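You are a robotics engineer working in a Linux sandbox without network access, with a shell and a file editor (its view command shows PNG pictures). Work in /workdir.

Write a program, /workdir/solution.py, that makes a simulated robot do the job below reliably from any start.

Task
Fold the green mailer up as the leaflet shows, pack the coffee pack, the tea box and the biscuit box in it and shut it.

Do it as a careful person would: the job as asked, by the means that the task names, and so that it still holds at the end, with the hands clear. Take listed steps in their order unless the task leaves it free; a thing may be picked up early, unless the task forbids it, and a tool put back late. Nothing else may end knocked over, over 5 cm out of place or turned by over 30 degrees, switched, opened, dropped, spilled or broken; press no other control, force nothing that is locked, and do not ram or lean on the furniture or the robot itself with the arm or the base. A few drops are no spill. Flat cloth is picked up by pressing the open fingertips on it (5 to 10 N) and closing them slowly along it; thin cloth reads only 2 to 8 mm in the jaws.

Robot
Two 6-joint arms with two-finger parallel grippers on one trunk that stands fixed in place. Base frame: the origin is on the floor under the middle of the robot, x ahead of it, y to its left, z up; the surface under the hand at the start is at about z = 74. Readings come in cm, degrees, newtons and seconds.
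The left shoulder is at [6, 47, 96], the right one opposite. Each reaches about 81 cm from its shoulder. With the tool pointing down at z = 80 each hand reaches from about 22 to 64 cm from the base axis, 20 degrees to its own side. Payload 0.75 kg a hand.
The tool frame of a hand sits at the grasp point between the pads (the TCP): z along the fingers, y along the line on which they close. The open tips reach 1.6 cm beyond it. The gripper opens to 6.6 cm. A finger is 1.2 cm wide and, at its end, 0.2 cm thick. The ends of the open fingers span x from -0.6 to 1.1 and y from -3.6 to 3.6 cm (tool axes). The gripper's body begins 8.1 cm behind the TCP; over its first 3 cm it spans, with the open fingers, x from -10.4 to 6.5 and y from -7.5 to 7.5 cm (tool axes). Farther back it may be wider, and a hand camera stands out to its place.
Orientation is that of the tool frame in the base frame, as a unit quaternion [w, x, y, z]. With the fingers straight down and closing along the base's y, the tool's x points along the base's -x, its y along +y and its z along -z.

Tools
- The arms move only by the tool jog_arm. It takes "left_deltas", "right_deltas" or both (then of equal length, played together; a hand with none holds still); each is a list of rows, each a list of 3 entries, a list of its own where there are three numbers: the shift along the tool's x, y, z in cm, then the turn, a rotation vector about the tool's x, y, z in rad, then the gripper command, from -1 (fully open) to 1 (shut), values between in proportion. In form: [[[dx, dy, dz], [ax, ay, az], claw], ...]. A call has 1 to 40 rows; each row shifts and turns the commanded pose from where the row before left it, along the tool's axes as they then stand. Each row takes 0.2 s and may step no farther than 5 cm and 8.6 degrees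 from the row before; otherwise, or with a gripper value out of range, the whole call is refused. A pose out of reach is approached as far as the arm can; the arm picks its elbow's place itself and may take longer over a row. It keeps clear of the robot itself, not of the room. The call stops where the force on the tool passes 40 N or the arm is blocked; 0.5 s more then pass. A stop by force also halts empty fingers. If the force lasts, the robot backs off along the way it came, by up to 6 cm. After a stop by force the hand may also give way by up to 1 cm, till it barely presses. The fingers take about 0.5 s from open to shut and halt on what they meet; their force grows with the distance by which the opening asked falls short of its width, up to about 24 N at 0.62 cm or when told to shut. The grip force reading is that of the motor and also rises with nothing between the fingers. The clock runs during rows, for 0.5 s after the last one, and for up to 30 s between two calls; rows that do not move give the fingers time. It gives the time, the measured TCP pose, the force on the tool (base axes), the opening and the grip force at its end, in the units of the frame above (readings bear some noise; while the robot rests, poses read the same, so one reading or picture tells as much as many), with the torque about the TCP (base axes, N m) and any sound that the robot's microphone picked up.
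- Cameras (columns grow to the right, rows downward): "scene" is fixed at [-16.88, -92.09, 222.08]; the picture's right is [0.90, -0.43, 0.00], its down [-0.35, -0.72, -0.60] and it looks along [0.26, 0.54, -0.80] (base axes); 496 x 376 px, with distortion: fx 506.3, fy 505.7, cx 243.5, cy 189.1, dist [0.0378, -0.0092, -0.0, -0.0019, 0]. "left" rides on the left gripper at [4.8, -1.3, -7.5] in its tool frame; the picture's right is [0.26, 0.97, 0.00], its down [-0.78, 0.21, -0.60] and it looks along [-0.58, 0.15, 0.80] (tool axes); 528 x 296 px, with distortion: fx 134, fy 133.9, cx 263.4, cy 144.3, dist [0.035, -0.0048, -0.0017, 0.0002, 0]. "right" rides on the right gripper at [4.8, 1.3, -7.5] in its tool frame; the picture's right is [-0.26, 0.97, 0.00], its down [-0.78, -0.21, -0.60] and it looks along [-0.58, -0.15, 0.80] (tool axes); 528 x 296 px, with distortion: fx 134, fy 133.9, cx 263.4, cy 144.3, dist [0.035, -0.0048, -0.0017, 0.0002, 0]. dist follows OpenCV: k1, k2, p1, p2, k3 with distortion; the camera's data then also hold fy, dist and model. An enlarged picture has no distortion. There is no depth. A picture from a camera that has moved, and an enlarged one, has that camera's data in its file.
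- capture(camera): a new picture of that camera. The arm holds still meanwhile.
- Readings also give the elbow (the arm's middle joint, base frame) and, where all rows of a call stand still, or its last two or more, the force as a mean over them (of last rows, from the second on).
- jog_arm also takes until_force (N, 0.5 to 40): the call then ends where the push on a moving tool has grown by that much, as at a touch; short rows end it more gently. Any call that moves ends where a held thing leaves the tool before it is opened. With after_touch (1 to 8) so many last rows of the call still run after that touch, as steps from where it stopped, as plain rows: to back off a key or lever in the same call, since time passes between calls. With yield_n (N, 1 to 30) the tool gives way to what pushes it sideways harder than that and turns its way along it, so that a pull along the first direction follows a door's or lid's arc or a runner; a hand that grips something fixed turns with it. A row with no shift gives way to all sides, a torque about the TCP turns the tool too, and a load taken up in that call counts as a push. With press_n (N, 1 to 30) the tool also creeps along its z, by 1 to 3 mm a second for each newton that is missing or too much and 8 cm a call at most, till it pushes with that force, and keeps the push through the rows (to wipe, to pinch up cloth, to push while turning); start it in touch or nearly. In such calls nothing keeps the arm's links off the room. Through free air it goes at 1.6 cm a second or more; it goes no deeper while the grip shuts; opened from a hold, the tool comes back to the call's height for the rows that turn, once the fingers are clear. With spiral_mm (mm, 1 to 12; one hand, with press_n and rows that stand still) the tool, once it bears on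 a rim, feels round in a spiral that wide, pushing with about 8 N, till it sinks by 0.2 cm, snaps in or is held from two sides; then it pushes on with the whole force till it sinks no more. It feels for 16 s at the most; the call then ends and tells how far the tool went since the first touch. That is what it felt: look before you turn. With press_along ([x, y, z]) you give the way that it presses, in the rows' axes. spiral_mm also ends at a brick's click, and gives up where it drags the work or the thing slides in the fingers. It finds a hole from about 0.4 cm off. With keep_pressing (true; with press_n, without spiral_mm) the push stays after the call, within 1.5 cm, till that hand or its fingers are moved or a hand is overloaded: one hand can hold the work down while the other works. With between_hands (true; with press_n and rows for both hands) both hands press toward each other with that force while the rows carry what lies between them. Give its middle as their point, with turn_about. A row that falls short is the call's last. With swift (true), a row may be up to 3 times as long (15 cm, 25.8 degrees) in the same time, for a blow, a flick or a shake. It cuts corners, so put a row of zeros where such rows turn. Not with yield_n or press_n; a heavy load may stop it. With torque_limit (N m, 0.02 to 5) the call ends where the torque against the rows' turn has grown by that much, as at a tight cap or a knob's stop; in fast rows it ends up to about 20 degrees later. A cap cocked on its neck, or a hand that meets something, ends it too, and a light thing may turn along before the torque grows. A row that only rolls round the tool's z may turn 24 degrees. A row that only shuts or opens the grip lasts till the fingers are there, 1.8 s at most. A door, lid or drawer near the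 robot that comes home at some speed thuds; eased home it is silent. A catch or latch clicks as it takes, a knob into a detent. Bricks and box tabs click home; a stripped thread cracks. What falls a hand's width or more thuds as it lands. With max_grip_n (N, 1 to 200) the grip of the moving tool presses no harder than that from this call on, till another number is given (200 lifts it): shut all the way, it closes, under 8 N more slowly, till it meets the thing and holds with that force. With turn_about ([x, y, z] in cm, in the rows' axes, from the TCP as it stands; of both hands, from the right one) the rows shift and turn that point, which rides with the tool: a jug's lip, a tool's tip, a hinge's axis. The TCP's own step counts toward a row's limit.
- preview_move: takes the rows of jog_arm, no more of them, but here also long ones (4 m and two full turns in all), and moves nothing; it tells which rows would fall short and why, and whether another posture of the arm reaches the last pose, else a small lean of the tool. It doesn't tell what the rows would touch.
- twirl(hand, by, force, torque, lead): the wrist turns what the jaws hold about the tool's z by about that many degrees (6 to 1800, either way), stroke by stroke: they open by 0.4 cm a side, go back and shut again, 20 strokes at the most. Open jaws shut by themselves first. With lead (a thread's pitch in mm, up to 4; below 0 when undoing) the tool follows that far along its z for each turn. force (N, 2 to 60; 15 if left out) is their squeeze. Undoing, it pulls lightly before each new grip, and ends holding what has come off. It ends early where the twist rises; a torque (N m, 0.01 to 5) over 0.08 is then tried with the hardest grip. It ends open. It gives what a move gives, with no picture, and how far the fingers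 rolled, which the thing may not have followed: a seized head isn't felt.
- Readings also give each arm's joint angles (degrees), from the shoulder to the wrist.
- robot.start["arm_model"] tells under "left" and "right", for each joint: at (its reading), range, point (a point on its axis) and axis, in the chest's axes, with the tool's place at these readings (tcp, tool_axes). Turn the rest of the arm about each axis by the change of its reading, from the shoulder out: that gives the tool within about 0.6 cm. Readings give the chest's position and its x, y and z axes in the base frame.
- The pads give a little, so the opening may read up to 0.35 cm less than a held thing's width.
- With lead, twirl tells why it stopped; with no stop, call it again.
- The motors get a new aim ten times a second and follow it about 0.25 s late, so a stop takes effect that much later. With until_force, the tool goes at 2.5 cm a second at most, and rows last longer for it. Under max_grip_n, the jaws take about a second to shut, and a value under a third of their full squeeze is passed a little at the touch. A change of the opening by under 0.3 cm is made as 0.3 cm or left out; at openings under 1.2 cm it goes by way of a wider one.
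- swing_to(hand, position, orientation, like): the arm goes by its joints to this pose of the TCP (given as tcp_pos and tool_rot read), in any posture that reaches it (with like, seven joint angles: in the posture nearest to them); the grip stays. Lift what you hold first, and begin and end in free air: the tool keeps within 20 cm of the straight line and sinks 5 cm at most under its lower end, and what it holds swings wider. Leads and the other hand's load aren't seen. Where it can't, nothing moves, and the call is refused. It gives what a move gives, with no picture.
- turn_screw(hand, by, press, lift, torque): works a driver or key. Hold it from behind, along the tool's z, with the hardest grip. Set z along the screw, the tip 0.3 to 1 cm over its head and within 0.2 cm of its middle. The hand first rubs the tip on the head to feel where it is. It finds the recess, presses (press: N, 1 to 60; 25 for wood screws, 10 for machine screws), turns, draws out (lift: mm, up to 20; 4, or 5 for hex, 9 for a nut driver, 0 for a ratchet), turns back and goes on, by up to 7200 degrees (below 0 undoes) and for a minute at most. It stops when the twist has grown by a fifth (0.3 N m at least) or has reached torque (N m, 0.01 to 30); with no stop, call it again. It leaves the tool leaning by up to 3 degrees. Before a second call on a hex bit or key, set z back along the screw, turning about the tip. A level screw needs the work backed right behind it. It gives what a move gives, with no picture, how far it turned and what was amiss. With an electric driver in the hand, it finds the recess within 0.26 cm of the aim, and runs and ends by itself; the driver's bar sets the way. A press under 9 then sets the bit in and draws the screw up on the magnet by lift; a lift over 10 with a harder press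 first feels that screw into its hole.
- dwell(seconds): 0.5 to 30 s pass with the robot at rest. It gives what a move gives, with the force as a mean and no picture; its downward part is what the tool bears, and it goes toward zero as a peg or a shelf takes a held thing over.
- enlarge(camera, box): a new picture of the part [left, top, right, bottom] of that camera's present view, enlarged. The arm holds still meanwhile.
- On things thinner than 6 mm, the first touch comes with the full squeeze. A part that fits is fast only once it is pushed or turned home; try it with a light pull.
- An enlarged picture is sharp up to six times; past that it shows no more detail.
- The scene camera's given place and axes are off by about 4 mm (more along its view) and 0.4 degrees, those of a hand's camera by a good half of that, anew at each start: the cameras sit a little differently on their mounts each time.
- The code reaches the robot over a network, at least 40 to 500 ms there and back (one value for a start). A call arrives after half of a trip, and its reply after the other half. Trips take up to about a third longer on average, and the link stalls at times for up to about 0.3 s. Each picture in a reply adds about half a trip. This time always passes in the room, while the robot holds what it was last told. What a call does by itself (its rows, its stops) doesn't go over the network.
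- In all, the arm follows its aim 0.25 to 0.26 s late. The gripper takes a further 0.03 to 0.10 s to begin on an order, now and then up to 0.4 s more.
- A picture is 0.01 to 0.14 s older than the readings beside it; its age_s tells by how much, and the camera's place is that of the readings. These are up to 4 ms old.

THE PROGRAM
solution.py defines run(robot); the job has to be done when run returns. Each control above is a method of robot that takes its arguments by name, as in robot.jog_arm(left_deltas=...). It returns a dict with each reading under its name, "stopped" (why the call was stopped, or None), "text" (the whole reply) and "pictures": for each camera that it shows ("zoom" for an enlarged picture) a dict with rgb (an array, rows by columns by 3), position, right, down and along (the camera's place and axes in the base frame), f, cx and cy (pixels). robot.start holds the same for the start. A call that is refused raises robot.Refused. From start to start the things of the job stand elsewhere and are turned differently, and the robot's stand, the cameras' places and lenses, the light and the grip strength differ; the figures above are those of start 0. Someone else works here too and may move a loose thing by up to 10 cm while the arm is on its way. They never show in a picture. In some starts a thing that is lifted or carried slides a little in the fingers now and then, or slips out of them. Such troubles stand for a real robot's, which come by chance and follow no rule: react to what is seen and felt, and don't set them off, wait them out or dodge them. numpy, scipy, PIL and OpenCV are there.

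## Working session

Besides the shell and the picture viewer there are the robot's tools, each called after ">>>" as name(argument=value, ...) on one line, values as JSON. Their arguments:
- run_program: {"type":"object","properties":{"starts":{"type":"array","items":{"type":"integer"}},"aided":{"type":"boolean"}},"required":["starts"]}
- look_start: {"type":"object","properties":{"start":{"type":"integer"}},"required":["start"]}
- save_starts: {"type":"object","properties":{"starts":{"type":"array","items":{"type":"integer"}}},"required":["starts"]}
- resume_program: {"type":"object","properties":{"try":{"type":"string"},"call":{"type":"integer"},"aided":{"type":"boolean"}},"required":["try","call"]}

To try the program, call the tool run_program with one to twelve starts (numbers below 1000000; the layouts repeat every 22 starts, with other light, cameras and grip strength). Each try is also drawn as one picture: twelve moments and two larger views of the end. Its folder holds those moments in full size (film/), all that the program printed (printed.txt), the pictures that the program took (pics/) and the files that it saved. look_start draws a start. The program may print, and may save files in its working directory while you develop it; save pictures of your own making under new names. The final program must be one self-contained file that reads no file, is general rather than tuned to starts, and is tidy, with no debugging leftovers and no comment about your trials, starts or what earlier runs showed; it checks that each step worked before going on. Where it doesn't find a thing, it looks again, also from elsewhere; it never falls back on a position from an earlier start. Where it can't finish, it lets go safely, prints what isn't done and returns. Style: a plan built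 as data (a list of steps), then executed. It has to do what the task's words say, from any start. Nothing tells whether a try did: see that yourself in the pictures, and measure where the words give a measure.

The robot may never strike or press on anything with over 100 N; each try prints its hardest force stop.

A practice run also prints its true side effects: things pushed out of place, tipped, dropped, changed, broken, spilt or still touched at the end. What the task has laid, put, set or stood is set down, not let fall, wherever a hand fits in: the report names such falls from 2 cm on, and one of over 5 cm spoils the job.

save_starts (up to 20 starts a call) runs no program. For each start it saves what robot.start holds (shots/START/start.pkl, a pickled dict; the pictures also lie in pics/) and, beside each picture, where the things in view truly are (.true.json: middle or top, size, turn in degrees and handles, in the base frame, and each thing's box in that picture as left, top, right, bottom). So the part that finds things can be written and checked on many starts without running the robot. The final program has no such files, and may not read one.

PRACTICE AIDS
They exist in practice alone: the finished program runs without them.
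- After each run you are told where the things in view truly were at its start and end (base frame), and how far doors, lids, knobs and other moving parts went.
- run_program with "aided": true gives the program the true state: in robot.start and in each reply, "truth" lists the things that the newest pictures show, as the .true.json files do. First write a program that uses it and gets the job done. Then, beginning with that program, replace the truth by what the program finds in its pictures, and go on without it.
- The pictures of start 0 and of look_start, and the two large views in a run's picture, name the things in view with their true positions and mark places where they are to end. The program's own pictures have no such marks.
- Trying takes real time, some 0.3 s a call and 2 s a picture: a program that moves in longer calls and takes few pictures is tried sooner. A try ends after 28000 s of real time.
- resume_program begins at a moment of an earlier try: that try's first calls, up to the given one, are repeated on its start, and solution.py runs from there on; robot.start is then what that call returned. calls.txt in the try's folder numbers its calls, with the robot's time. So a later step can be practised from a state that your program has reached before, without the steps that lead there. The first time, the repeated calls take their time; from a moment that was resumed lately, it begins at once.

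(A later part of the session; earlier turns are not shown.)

```bash
cd /workdir && ls && wc -l src/*.py lib.py plan.py && cat src/a_core.py
```

```text
__pycache__
e.py
e_bw.py
env.py
fr3.py
last.sh
lib.py
mk.sh
mont.py
o1.txt
o2.txt
old
pics
plan.py
runs
shots
show.sh
solution.py
src
start0
t1.py
t2.py
v
viz.py
  322 src/a_core.py
   76 src/b_box.py
  206 src/c_see.py
   18 src/d_skill.py
   65 src/dev.py
   61 lib.py
   83 plan.py
  831 total
"""Folds a roll-end mailer from its flat blank, packs three goods in it and shuts it.

Lengths are in cm and angles in degrees. The box frame has its origin on the table under the
middle of the mailer's floor: u runs toward the lid, v to the left, w up.
"""
from collections import namedtuple

import cv2
import numpy as np
from scipy.ndimage import map_coordinates
from scipy.optimize import least_squares
from scipy.spatial import ConvexHull
from scipy.spatial.transform import Rotation

TABLE = 74.0
HANDS = ('left', 'right')
SIDE = {'left': 1, 'right': -1}
OTHER = {'left': 'right', 'right': 'left'}
OPEN, SHUT = -1.0, 1.0
X, Y, Z = np.eye(3)


class Trouble(Exception):
    """A step did not go as planned."""


# ---------------------------------------------------------------- geometry

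def vec(*a):
    return np.array(a, float)


def unit(v):
    return np.asarray(v, float) / np.linalg.norm(v)


def cos(deg):
    return np.cos(np.radians(deg))


def sin(deg):
    return np.sin(np.radians(deg))


def turn(axis, deg):
    """Matrix of a turn about an axis."""
    return cv2.Rodrigues(unit(axis) * np.radians(deg))[0]


def turn_by(degs):
    """Matrix of a rotation vector given in degrees."""
    return cv2.Rodrigues(np.radians(np.asarray(degs, float)))[0]


def rotvec(R):
    return Rotation.from_matrix(R).as_rotvec()


def lean(toward, deg, spin=0.0):
    """Fingers down, the wrist leaning by deg toward an azimuth, then rolled by spin.

    With no spin the jaws close level and the hand's camera is on the lower side."""
    d = vec(cos(toward), sin(toward), 0)
    z = -d * sin(deg) - Z * cos(deg)
    x = d * cos(deg) - Z * sin(deg)
    return np.column_stack([x, np.cross(z, x), z]) @ turn(Z, spin)


# push is the force, in newtons and base axes, that the fingertips are to exert on what they touch.
Pose = namedtuple('Pose', 'p R grip push', defaults=[np.zeros(3)])


def jaw_gap(grip):
    return 3.3 * (1 - grip)


def fingertip(grip=SHUT, finger=0):
    return vec(0.2, finger * (jaw_gap(grip) / 2 + 0.1), 1.6)


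def grip_for(gap):
    return float(np.clip(1 - gap / 3.3, OPEN, SHUT))


# ---------------------------------------------------------------- arms

class Arm:
    """Kinematics of one arm, with the errors that part its true pose from its readings."""

    UPPER, FORE, HAND, CRANK = 30.59, 30.0, 20.0, 11.31
    LOW = vec(-170, -100, 5, -170, -100, -172)
    HIGH = vec(170, 68, 172, 170, 122, 172)
    TOOL = np.array([[0, 0, 1.0], [0, 1, 0], [-1, 0, 0]])
    GIVE = vec(0.38, 0.2, 0.2, 0.45, 0.3, 0.8)  # degrees for one N m
    # Spread of the errors: joint zeros, stand's tilt, stand's place, camera's turn, camera's place.
    SPREAD = vec(1, 1.2, 1.2, 3, 2.5, 2.5, .3, .3, .3, .3, .15, .25, .25, .25, .22, .15, .25)

    def __init__(self, name):
        self.name = name
        self.mirror = np.diag([1.0, -SIDE[name], 1.0])
        self.shoulder = vec(6, 47 * SIDE[name], 96)
        self.errors = np.zeros(17)
        self.lag = Lag()

    def links(self, q):
        """Elbow, wrist, tool place and tool axes for joint angles."""
        rise, dip = 90 - q[1] - self.CRANK, q[1] + q[2] - 90
        out = vec(cos(q[0]), sin(q[0]), 0)
        elbow = self.UPPER * (out * cos(rise) + Z * sin(rise))
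        wrist = elbow + self.FORE * (out * cos(dip) - Z * sin(dip))
        R = turn(Z, q[0]) @ turn(Y, dip) @ turn(X, q[3]) @ turn(Y, q[4]) @ turn(X, q[5]) @ self.TOOL
        m, s = self.mirror, self.shoulder
        return s + m @ elbow, s + m @ wrist, s + m @ (wrist + self.HAND * R[:, 2]), m @ R @ m

    def read_pose(self, q):
        return self.links(q)[2:]

    def true_pose(self, q, errors=None):
        e = self.errors if errors is None else errors
        p, R = self.read_pose(q + e[:6])
        tilt = turn_by([e[6], e[7], 0])
        return self.shoulder + tilt @ (p - self.shoulder) + e[8:11], tilt @ R

    def joints_for(self, p, R, near=None):
        """The readings at which the tool truly has this pose; None if there are none."""
        e, m = self.errors, self.mirror
        tilt = turn_by([e[6], e[7], 0]).T
        R = m @ tilt @ R @ m
        d = m @ tilt @ (p - e[8:11] - self.shoulder) - self.HAND * R[:, 2]
        reach, far = np.hypot(d[0], d[1]), np.linalg.norm(d)
        if far > self.UPPER + self.FORE - 0.1:
            return None
        swing = np.degrees(np.arctan2(d[1], d[0]))
        rise = np.degrees(np.arctan2(d[2], reach)
                          + np.arccos((self.UPPER ** 2 + far ** 2 - self.FORE ** 2) / (2 * self.UPPER * far)))
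        dip = np.degrees(np.arctan2(self.UPPER * sin(rise) - d[2], reach - self.UPPER * cos(rise)))
        M = (turn(Z, swing) @ turn(Y, dip)).T @ R @ self.TOOL.T
        a, b, c = np.degrees([np.arctan2(M[1, 0], -M[2, 0]), np.arccos(np.clip(M[0, 0], -1, 1)),
                              np.arctan2(M[0, 1], M[0, 2])])
        wrists = [vec(a, b, c), vec(a % 360 - 180, -b, c % 360 - 180)]
        if near is None:
            wrist = min(wrists, key=lambda w: abs(w[0]))
        else:
            wrists = [w + 360 * np.round((near[3:] - w) / 360) for w in wrists]
            wrist = min(wrists, key=lambda w: np.abs(w - near[3:]).sum())
        shoulder = 90 - rise - self.CRANK
        q = np.r_[swing, shoulder, dip + 90 - shoulder, wrist] - e[:6]
        return q if (q > self.LOW).all() and (q < self.HIGH).all() else None

    def strain(self, q, push):
        """How far the joints' aim must lie beyond q for the fingertips to exert a force."""
        if not push.any():
            return np.zeros(6)
        work = [push @ (p + R @ fingertip()) for p, R in map(self.read_pose, [q, *(q + 0.01 * np.eye(6))])]
        return self.GIVE * (np.array(work[1:]) - work[0]) / np.radians(0.01) / 100

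    def load(self, q):
        """Rough share of its full weight that each joint bears."""
        dip = q[1] + q[2] - 90
        hand = self.mirror @ self.links(q)[3][:, 2]
        out, across = vec(cos(q[0]), sin(q[0]), 0), vec(-sin(q[0]), cos(q[0]), 0)
        elbow = 0.75 * cos(dip) + 0.25 * hand @ out
        return vec(0, 0.55 * sin(q[1] + self.CRANK) + 0.5 * elbow, elbow,
                   hand @ across * cos(dip), hand @ out * cos(q[3]), 0)


class Lag:
    """How far each joint comes to rest off its aim, by its load and the way it last went."""

    GUESS = np.array([[0, 0, -.15, 0], [.1, .5, -.5, -.5], [0, 0, -.45, 0],
                      [0, 0, -.2, 0], [0, 0, -.2, 0], [0, 0, -.3, 0]])
    TRUST = vec(0.3, 0.15, 0.5, 0.5)

    def __init__(self):
        self.weight = np.tile(np.diag(self.TRUST), (6, 1, 1))
        self.moment = self.GUESS * self.TRUST
        self.gain = self.GUESS.copy()

    @staticmethod
    def terms(load, way):
        return np.column_stack([np.ones(6), load, way, way * load])

    def expect(self, load, way):
        return (self.terms(load, way) * self.gain).sum(1)

    def learn(self, load, way, found):
        t = self.terms(load, way)
        self.weight += t[:, :, None] * t[:, None, :]
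        self.moment += t * found[:, None]
        self.gain = np.linalg.solve(self.weight, self.moment[:, :, None])[:, :, 0]


class Rig:
    """Moves the hands along true paths, making up for the arms' errors and friction."""

    ROWS = 40

    def __init__(self, robot):
        self.robot = robot
        self.arms = {h: Arm(h) for h in HANDS}
        self.now = robot.start
        self.aim, self.goal, self.push, self.way, self.turned_at = {}, {}, {}, {}, {}
        self.grip = {h: OPEN for h in HANDS}
        for h in HANDS:
            self.adopt(h)

    def call(self, name, **args):
        reply = getattr(self.robot, name)(**args)
        if 'left_joint angles' in reply:
            self.now = reply
        return reply

    def joints(self, hand):
        return np.delete(np.array(self.now[hand + '_joint angles'], float), 2)

    def pose(self, hand):
        """Where the tool truly is."""
        return Pose(*self.arms[hand].true_pose(self.joints(hand)), self.grip[hand])

    def target(self, hand):
        """Where the tool was last sent."""
        return Pose(*self.arms[hand].true_pose(self.goal[hand]), self.grip[hand])

    def force(self, hand):
        return np.array(self.now[hand + '_ft_force'], float)

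    def gap(self, hand):
        return self.now[hand + '_grip_width']

    def adopt(self, hand):
        """Takes the pose that is read as the pose that is commanded."""
        q = self.joints(hand)
        self.aim[hand], self.goal[hand] = self.arms[hand].read_pose(q), q
        self.push[hand], self.way[hand], self.turned_at[hand] = np.zeros(3), np.zeros(6), q

    def swing(self, hand, pose):
        """Sends a hand to a pose in free air by an absolute command."""
        arm = self.arms[hand]
        q = arm.joints_for(pose.p, pose.R)
        if q is None:
            raise Trouble(f'the {hand} hand cannot reach {np.round(pose.p)}')
        p, R = arm.read_pose(q)
        reply = self.call('swing_to', hand=hand, position=p.tolist(), like=np.insert(q, 2, 0).tolist(),
                          orientation=np.roll(Rotation.from_matrix(R).as_quat(), 1).tolist())
        self.adopt(hand)
        if reply['stopped']:
            raise Trouble(f"the {hand} arm was stopped: {reply['stopped']}")
        self.aim[hand], self.goal[hand] = (p, R), q

    def move(self, paths, step=3.0, turn_step=6.0, rest=0, by_joints=False):
        """Takes each hand through its poses, in straight lines or evenly by its joints."""
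        paths = {h: [w] if isinstance(w, Pose) else list(w) for h, w in paths.items()}
        tracks = {h: [(self.goal[h], self.grip[h], self.push[h])] for h in paths}
        for i in range(max(map(len, paths.values()))):
            ends = {h: w[min(i, len(w) - 1)] for h, w in paths.items()}
            legs = {h: self.leg(h, tracks[h][-1][0], ends[h], by_joints) for h in paths}
            count = 1
            for h, leg in legs.items():
                count = max(count, np.linalg.norm(ends[h].push - tracks[h][-1][2]) / 4)
                poses = [self.arms[h].read_pose(q) for q in leg(12)]
                for (p, R), (p1, R1) in zip(poses, poses[1:]):
                    count = max(count, 12 * np.linalg.norm(p1 - p) / step,
                                12 * np.degrees(np.linalg.norm(rotvec(R.T @ R1))) / turn_step)
            count = int(np.ceil(count - 1e-3))
            for h, leg in legs.items():
                pushes = np.linspace(tracks[h][-1][2], ends[h].push, count + 1)
                tracks[h] += [(q, ends[h].grip, push) for q, push in zip(leg(count), pushes)][1:]
        self.play({h: t[1:] + t[-1:] * rest for h, t in tracks.items()})

    def leg(self, hand, q0, end, by_joints):
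        """A function that gives the joint angles at so many even steps of a leg."""
        arm = self.arms[hand]

        def solve(p, R, near):
            q = arm.joints_for(p, R, near)
            if q is None:
                raise Trouble(f'the {hand} hand cannot reach {np.round(p)}')
            return q

        def straight(count):
            p0, R0 = arm.true_pose(q0)
            spin, qs = np.degrees(rotvec(R0.T @ end.R)), [q0]
            for t in np.linspace(0, 1, count + 1)[1:]:
                qs.append(solve(p0 + (end.p - p0) * t, R0 @ turn_by(spin * t), qs[-1]))
            return qs

        if by_joints:
            return lambda count: list(np.linspace(q0, solve(end.p, end.R, None), count + 1))
        return straight

    def row(self, hand, goal, grip, push):
        """The row that takes a hand's joints on to their goal."""
        arm = self.arms[hand]
        q = goal + arm.strain(goal, push)
        went = q - self.turned_at[hand]
        moved = np.abs(went) > 0.1
        self.way[hand] = np.where(moved, np.sign(went), self.way[hand])
        self.turned_at[hand] = q - np.clip(went, -0.1, 0.1)
        p0, R0 = self.aim[hand]
        p, R = arm.read_pose(q - arm.lag.expect(arm.load(q), self.way[hand]))
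        shift, spin = R0.T @ (p - p0), rotvec(R0.T @ R)
        shift *= min(1, 4.95 / (np.linalg.norm(shift) + 1e-9))
        spin *= min(1, np.radians(8.5) / (np.linalg.norm(spin) + 1e-9))
        self.aim[hand] = p0 + R0 @ shift, R0 @ turn_by(np.degrees(spin))
        self.goal[hand], self.grip[hand], self.push[hand] = goal, grip, push
        return [shift.tolist(), spin.tolist(), float(grip)]

    def play(self, tracks):
        for first in range(0, len(next(iter(tracks.values()))), self.ROWS):
            rows = {h + '_deltas': [self.row(h, *r) for r in t[first:first + self.ROWS]]
                    for h, t in tracks.items()}
            reply = self.call('jog_arm', **rows)
            if reply['stopped']:
                for h in HANDS:
                    self.adopt(h)
                raise Trouble(f"an arm was stopped: {reply['stopped']}")

    def learn(self, hand):
        """Notes how far a hand at rest in free air is off its aim."""
        arm, goal = self.arms[hand], self.goal[hand]
        load, way = arm.load(goal), self.way[hand]
        arm.lag.learn(load, way, self.joints(hand) - goal + arm.lag.expect(load, way))
```

```bash
cd /workdir && cat src/b_box.py src/d_skill.py src/dev.py lib.py mk.sh show.sh
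```

```text
# ---------------------------------------------------------------- the mailer

CARD = 0.3
Panel = namedtuple('Panel', 'parent pivot axis outline')


def blank_panels():
    """The panels of the flat blank, each with the crease on which it hangs."""
    def both(half):
        return np.array(half + [(u, -v) for u, v in half[::-1]])

    notch = [(-12.45 + 1.07 * cos(a), 1.07 * sin(a)) for a in (15, 45, 70, 90)]
    corner = [(27.75 + 2.3 * sin(a), 6.45 + 2.3 * cos(a)) for a in (0, 22, 45, 68, 90)]
    ear = np.array([(6.45, 10.02), (6.47, 15.33), (6.87, 15.7), (10.65, 15.7), (11.95, 13.2), (12.13, 10.02)])
    wing = np.array([(12.65, 9.25), (12.82, 10.08), (13.25, 10.92), (14.02, 11.92), (14.8, 12.58),
                     (16.12, 13.58), (17.7, 14.55), (21.87, 14.55), (23.72, 9.25)])
    outer = np.array([(-6.28, 10.3), (-6.28, 16.65), (6.28, 16.65), (6.28, 10.3)])
    top = np.array([(-5.85, 16.65), (-5.83, 17.32), (5.83, 17.32), (5.85, 16.65)])
    inner = np.array([(-5.83, 17.32), (-5.58, 23.42), (5.58, 23.42), (5.83, 17.32)])
    panels = {
        'floor': Panel(None, None, None, both([(-6.15, 10.3), (6.15, 10.3)])),
        'front wall': Panel('floor', (-6.15, 0), Y, both(notch + [(-12.45, 10.02), (-6.15, 10.02)])),
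        'back wall': Panel('floor', (6.15, 0), -Y, both([(6.15, 10.02), (12.45, 10.02)])),
        'lid': Panel('back wall', (12.45, 0), -Y, both([(12.45, 9.25), (24.42, 9.25)])),
        'flap': Panel('lid', (24.42, 0), -Y, both([(24.42, 8.75)] + corner)),
    }
    for side, s in SIDE.items():
        panels[side + ' front ear'] = Panel('front wall', (0, s * 10.0), s * X, ear * (-1, s))
        panels[side + ' back ear'] = Panel('back wall', (0, s * 10.0), s * X, ear * (1, s))
        panels[side + ' wing'] = Panel('lid', (0, s * 9.18), s * X, wing * (1, s))
        panels[side + ' outer wall'] = Panel('floor', (0, s * 10.32), s * X, outer * (1, s))
        panels[side + ' wall top'] = Panel(side + ' outer wall', (0, s * 16.62), s * X, top * (1, s))
        panels[side + ' inner wall'] = Panel(side + ' wall top', (0, s * 17.32), s * X, inner * (1, s))
    return panels


PANELS = blank_panels()


class Mailer:
    """Where the mailer lies and how far each of its creases is folded."""

    def __init__(self, x, y, yaw, folds=None):
        self.place = vec(x, y, yaw)
        self.origin, self.R = vec(x, y, TABLE), turn(Z, yaw)
        self.folds = {**dict.fromkeys(PANELS, 0.0), **(folds or {})}

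    def but(self, folds):
        return Mailer(*self.place, {**self.folds, **folds})

    def point(self, *uvw):
        return self.origin + self.R @ vec(*uvw)

    def local(self, p):
        return (p - self.origin) @ self.R

    def frames(self):
        """For each panel, the turn and shift from the flat blank to the base frame."""
        frames = {}
        for name, panel in PANELS.items():
            if panel.parent is None:
                frames[name] = self.R, self.origin
                continue
            R, pivot = turn(panel.axis, self.folds[name]), vec(*panel.pivot, CARD / 2)
            R0, t0 = frames[panel.parent]
            frames[name] = R0 @ R, t0 + R0 @ (pivot - R @ pivot)
        return frames

    def pose(self, uvw, R, grip=SHUT, finger=0, push=(0, 0, 0)):
        """The tool pose that puts a fingertip at a point, point and axes in the box frame.

        finger is 1 or -1 for the finger on that side of the tool's y, 0 for the middle."""
        R = self.R @ R
        return Pose(self.point(*uvw) - R @ fingertip(grip, finger), R, grip, self.R @ vec(*push))


# ---------------------------------------------------------------- skills

DOWN = lean(180, 0)
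SURVEY = [(44, 19, 100, 29, 30, -18), (31, 10, 120, 60, 35, 15), (46, 33, 73, 37, 45, -74),
          (23, 26, 95, 55, 51, -115), (55, 40, 48, 3, 80, -78), (45, 9, 114, 0, 50, 20),
          (58, 32, 73, 4, 67, 10), (44, 24, 91, 10, 36, 86), (62, 20, 104, -35, 32, 115)]


def mirrored(hand, R):
    """Tool axes given for the left hand, for either hand."""
    m = np.diag([1.0, SIDE[hand], 1.0])
    return m @ R @ m


def parked(hand, grip=SHUT):
    return Pose(vec(25, 42 * SIDE[hand], 108), DOWN, grip)


import pickle, os, builtins, traceback, time
np.set_printoptions(precision=2,suppress=True,linewidth=200)
_log=open('log.txt','w')
def print(*a):
    _log.write(' '.join(str(v) for v in a)+'\n'); _log.flush()
ABBR={'green mailer '+k:k for k in PANELS}
for _s in HANDS: ABBR[f'green mailer {_s} lid wing']=_s+' wing'
ABBR['green mailer tuck flap']='flap'
def short(n): return ''.join(w[0] for w in n.split()).upper() if ' ' in n else n.upper()
class Dev(Rig):
    def __init__(s,robot):
        s.n=0; s.truth={}; s.seen=[]; s.npic=0; Rig.__init__(s,robot); s.note(robot.start)
    def note(s,r):
        if r.get('truth'):
            s.seen=[t['name'] for t in r['truth']]
            for t in r['truth']: s.truth[t['name']]=t
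    def call(s,name,**a):
        r=Rig.call(s,name,**a); s.n+=1; s.note(r)
        if 0: REC.append({h:(s.joints(h),s.goal[h],s.way[h],s.arms[h].lag.expect(s.arms[h].load(s.goal[h]),s.way[h]),r[h+'_ft_force'],r[h+'_torque']) for h in HANDS})
        extra=[l for l in r['text'].split('\n') if not l.startswith(('time:','left_','right_','chest','stop')) and 'joints allow' not in l]
        if extra and name in('jog_arm','swing_to','dwell'): print('  TEXT',s.n,extra)
        return r
    def mark(s,name,**more):
        d={k:v for k,v in s.__dict__.items() if k not in('robot','now','arms')}
        d['arms']={h:(a.errors,a.lag.__dict__) for h,a in s.arms.items()}; d['more']=more
        pickle.dump(d,open(f'state_{name}.pkl','wb')); print(f'MARK {name} call {s.n}')
    def load(s,path):
        d=pickle.load(open(path,'rb'))
        for h,(e,l) in d.pop('arms').items(): s.arms[h].errors=e; s.arms[h].lag.__dict__.update(l)
        s.__dict__.update(d); return d['more']
    def cap(s,c='scene'):
        r=s.call('capture',camera=c); p=r['pictures'][c]
        v=View(p) if c=='scene' else View(p,s.arms[c],s.joints(c))
        if c=='scene': s.scene={k:w for k,w in p.items() if k!='rgb'}
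        return v
    def zoom(s,P,rad):
        v=View({**s.scene,'rgb':np.zeros((2,2,3))}); q=v.project(np.asarray(P,float)); w=rad*v.focus[0]/np.linalg.norm(P-v.camera[0])
        b=[max(0,q[0]-w*1.32),max(0,q[1]-w),min(496,q[0]+w*1.32),min(376,q[1]+w)]
        return View(s.call('enlarge',camera='scene',box=[int(v) for v in b])['pictures']['zoom'])
    def see(s,m,cams=HANDS,tag=''):
        V=[]
        for c in cams: V.append(s.cap(c)); s.angles(tag+c[0])
        m=fit_mailer(V,m.but(s.folds())); print('    place',m.place)
        pickle.dump(([(v.rgb.astype(np.uint8),{k:w for k,w in v.__dict__.items() if k not in('rgb','arm')}) for v in V],m.place,m.folds),open(f'see_{s.n}.pkl','wb'))
        return m
    def folds(s): return {ABBR[n]:t['now'] for n,t in s.truth.items() if 'now' in t and n in ABBR}
    def angles(s,tag=''):
        o=''
        for n in s.seen:
            t=s.truth[n]
            if 'now' in t and abs(t['now']-s.__dict__.setdefault('said',{}).get(n,0))>0.9: o+=f" {short(ABBR.get(n,n))}={t['now']:.0f}"; s.said[n]=t['now']
            elif n=='green mailer': o=f" M={t['centre'][:2]} {t['yaw']+90:.0f}"+(f" TILT={t['tilt']}" if t['tilt'] else '')+o
        print('   ',tag,o)
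    def true_box(s):
        t=s.truth['green mailer']; return Mailer(*t['centre'][:2],t['yaw']+90,s.folds())
    def st(s,m,h,finger=0,tag=''):
        a,b=s.pose(h),s.target(h); o=fingertip(a.grip,finger)
        print(f"{tag} #{s.n} {h[0]} tip={m.local(a.p+a.R@o)} goal={m.local(b.p+b.R@o)} F={(s.force(h)@m.R).round(0)} w={s.gap(h)}")
REC=[]
def run(robot):
    try: main(Dev(robot))
    except Exception: print(traceback.format_exc()[-900:])
    pickle.dump(REC,open('rec.pkl','wb'))
def poke(x,m,h,at,out,r,top=45,N=12):
    """at: point on the crease (u,v); out: azimuth of the free edge"""
    d=vec(cos(out),sin(out),0); R=lean(out,22,-90*SIDE[h]); f=SIDE[h]; c=vec(*at,0)
    E=lambda rad,w,push=(0,0,0):m.pose(c+d*rad+Z*w,R,OPEN,f,push)
    r+=0.1
    x.move({h:E(r+.8,6)},by_joints=True)
    x.move({h:[E(r+.8,1),E(r+.8,0.05),E(r+.8,0.05,-2*Z)]},step=1.5,rest=1); x.st(m,h,f)
    x.move({h:[E(r,0.05,-2*Z),E(r,0.05,-N*d-2*Z)]},step=0.3,rest=1); x.st(m,h,f)
    x.move({h:[E(r*cos(t),0.15+r*sin(t),-N*(d*cos(t)+Z*sin(t))+2*(Z*cos(t)-d*sin(t))*(t>0)) for t in np.linspace(0,top,9)]},step=0.4,rest=1); x.st(m,h,f)
    x.move({h:[E(r*cos(top),0.15+r*sin(top)),E((r+1.5)*cos(top),0.15+(r+1.5)*sin(top)),E(r+2,6)]},step=1.5)
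def hold(x,m,h,u,v,R,F=20):
    x.move({h:m.pose((u,v,8),R)},by_joints=True)
    x.move({h:[m.pose((u,v,1.5),R),m.pose((u,v,.35),R),m.pose((u,v,.35),R,push=(0,0,-F))]},step=2,rest=1)
def release(x,h,up=8):
    t=x.target(h); x.move({h:[t,t._replace(p=t.p+Z*up)]})
def drag(x,m,to,v=8,u=-1,F=15,ln=28):
    P=lambda mm,h,w,push=0:mm.pose((u,SIDE[h]*v,w),lean(90*SIDE[h],ln),push=(0,0,-push))
    x.move({h:P(m,h,8) for h in HANDS},by_joints=True)
    x.move({h:[P(m,h,1.5),P(m,h,.35),P(m,h,.35,F)] for h in HANDS},step=2,rest=1)
    for h in HANDS: x.st(m,h)
    ms=[Mailer(*(m.place+(vec(*to)-m.place)*t),m.folds) for t in np.linspace(0,1,9)[1:]]
    x.move({h:[P(mm,h,.35,F) for mm in ms] for h in HANDS},step=1,turn_step=3,rest=1)
    for h in HANDS: x.st(ms[-1],h)
    x.move({h:[P(ms[-1],h,.35),P(ms[-1],h,10)] for h in HANDS})
    return ms[-1]
def fork(m,th,v=-10,w=0):
    sp=np.interp(th,[15,90],[90,0])
    return m.pose(vec(6.15,0,.15)+turn(-Y,th)@vec(13.2,v,0.1)+Z*w,lean(-90,58,sp),OPEN,-1)
def flatpush(m,th,v=None,w=0):
    v=np.interp(th,[90,130],[-9.3,-7]) if v is None else v
    return m.pose(vec(6.15,0,.15)+turn(-Y,th)@vec(9.5,v,-0.3)+Z*w,lean(-90,np.interp(th,[90,150],[55,25]),0))
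def look(x,tag,names,cam='scene'):
    x.cap(cam); t=x.truth; f=x.folds()
    print(tag,f"#{x.n} t={x.now['time']:.0f}",{short(k):(f[k] if any(ABBR.get(n)==k for n in x.seen) else f'({f.get(k)})') for k in names},t['green mailer']['centre'],t['green mailer']['yaw']+90,t['green mailer']['tilt'])
def arc(m,h,at,out,f):
    """E(th,r): lower fingertip behind a panel hinged at `at`, whose free edge points to azimuth out."""
    d=vec(cos(out),sin(out),0); c=vec(*at,.15); R0=lean(out,22,-90*f)
    def E(th,r,N=0,up=0,dw=0,R=R0,grip=OPEN,back=0.1):
        a,n=d*cos(th)+Z*sin(th),Z*cos(th)-d*sin(th)
        return m.pose(c+a*r-n*back+Z*dw,R,grip,f,-N*a+up*n)
    return E
def bite(x,m,h,E,r,N,f):
    r+=0.1
    x.move({h:E(0,r+.8,dw=6)},by_joints=True)
    x.move({h:[E(0,r+.8,dw=1),E(0,r+.8),E(0,r+.8,0,-2)]},step=1.5,rest=1); x.st(m,h,f)
    x.move({h:[E(0,r,0,-2),E(0,r,N,-2)]},step=0.3,rest=1); x.st(m,h,f)
    x.move({h:[E(t,r,N,2*(t>0),back=0) for t in np.linspace(0,40,8)]},step=0.4,rest=1); x.st(m,h,f)
def resync(x):
    for h in HANDS: x.swing(h,x.target(h))
def earpose(m,h,end,phi,r=4.3,hh=3.6,gap=0.9,dw=0):
    """end: -1 front, 1 back"""
    s=SIDE[h]; a=m.folds['front wall' if end<0 else 'back wall']
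    up,inw=vec(end*cos(a),0,sin(a)),vec(-end*sin(a),0,cos(a))
    e,n=s*Y*cos(phi)+inw*sin(phi),inw*cos(phi)-s*Y*sin(phi)
    tip=vec(end*6.15,s*10,.15)+up*hh+e*r-n*gap+Z*dw
    if end<0: R=tilt(np.interp(phi,[120,155],[0,8]),6*np.interp(phi,[30,90],[1,0]),90)
    else: R=tilt(np.interp(phi,[-20,90],[-24,-27]),np.interp(phi,[-20,90],[48,42]),25)
    return m.pose(tip,mirrored(h,R))
def tilt(tu,tv,roll):
    """wrist displaced toward (tu,tv) degrees; roll = azimuth to which the block points when upright"""
    return turn_by([-tv,tu,0])@turn(Z,roll)@DOWN
#!/bin/bash
cd /workdir; cat src/a_core.py src/b_box.py src/c_see.py src/d_skill.py src/dev.py "$@" > solution.py; python3 -m py_compile solution.py
#!/bin/bash
# usage: show.sh cols scale lastN
cd $(/workdir/last.sh); pwd; cut -c1-200 log.txt; tail -5 printed.txt | cut -c1-300; cd pics; python3 /workdir/mont.py ${1:-3} ${2:-1} $(ls *.png | grep -v ^000 | tail -n ${3:-9})
```

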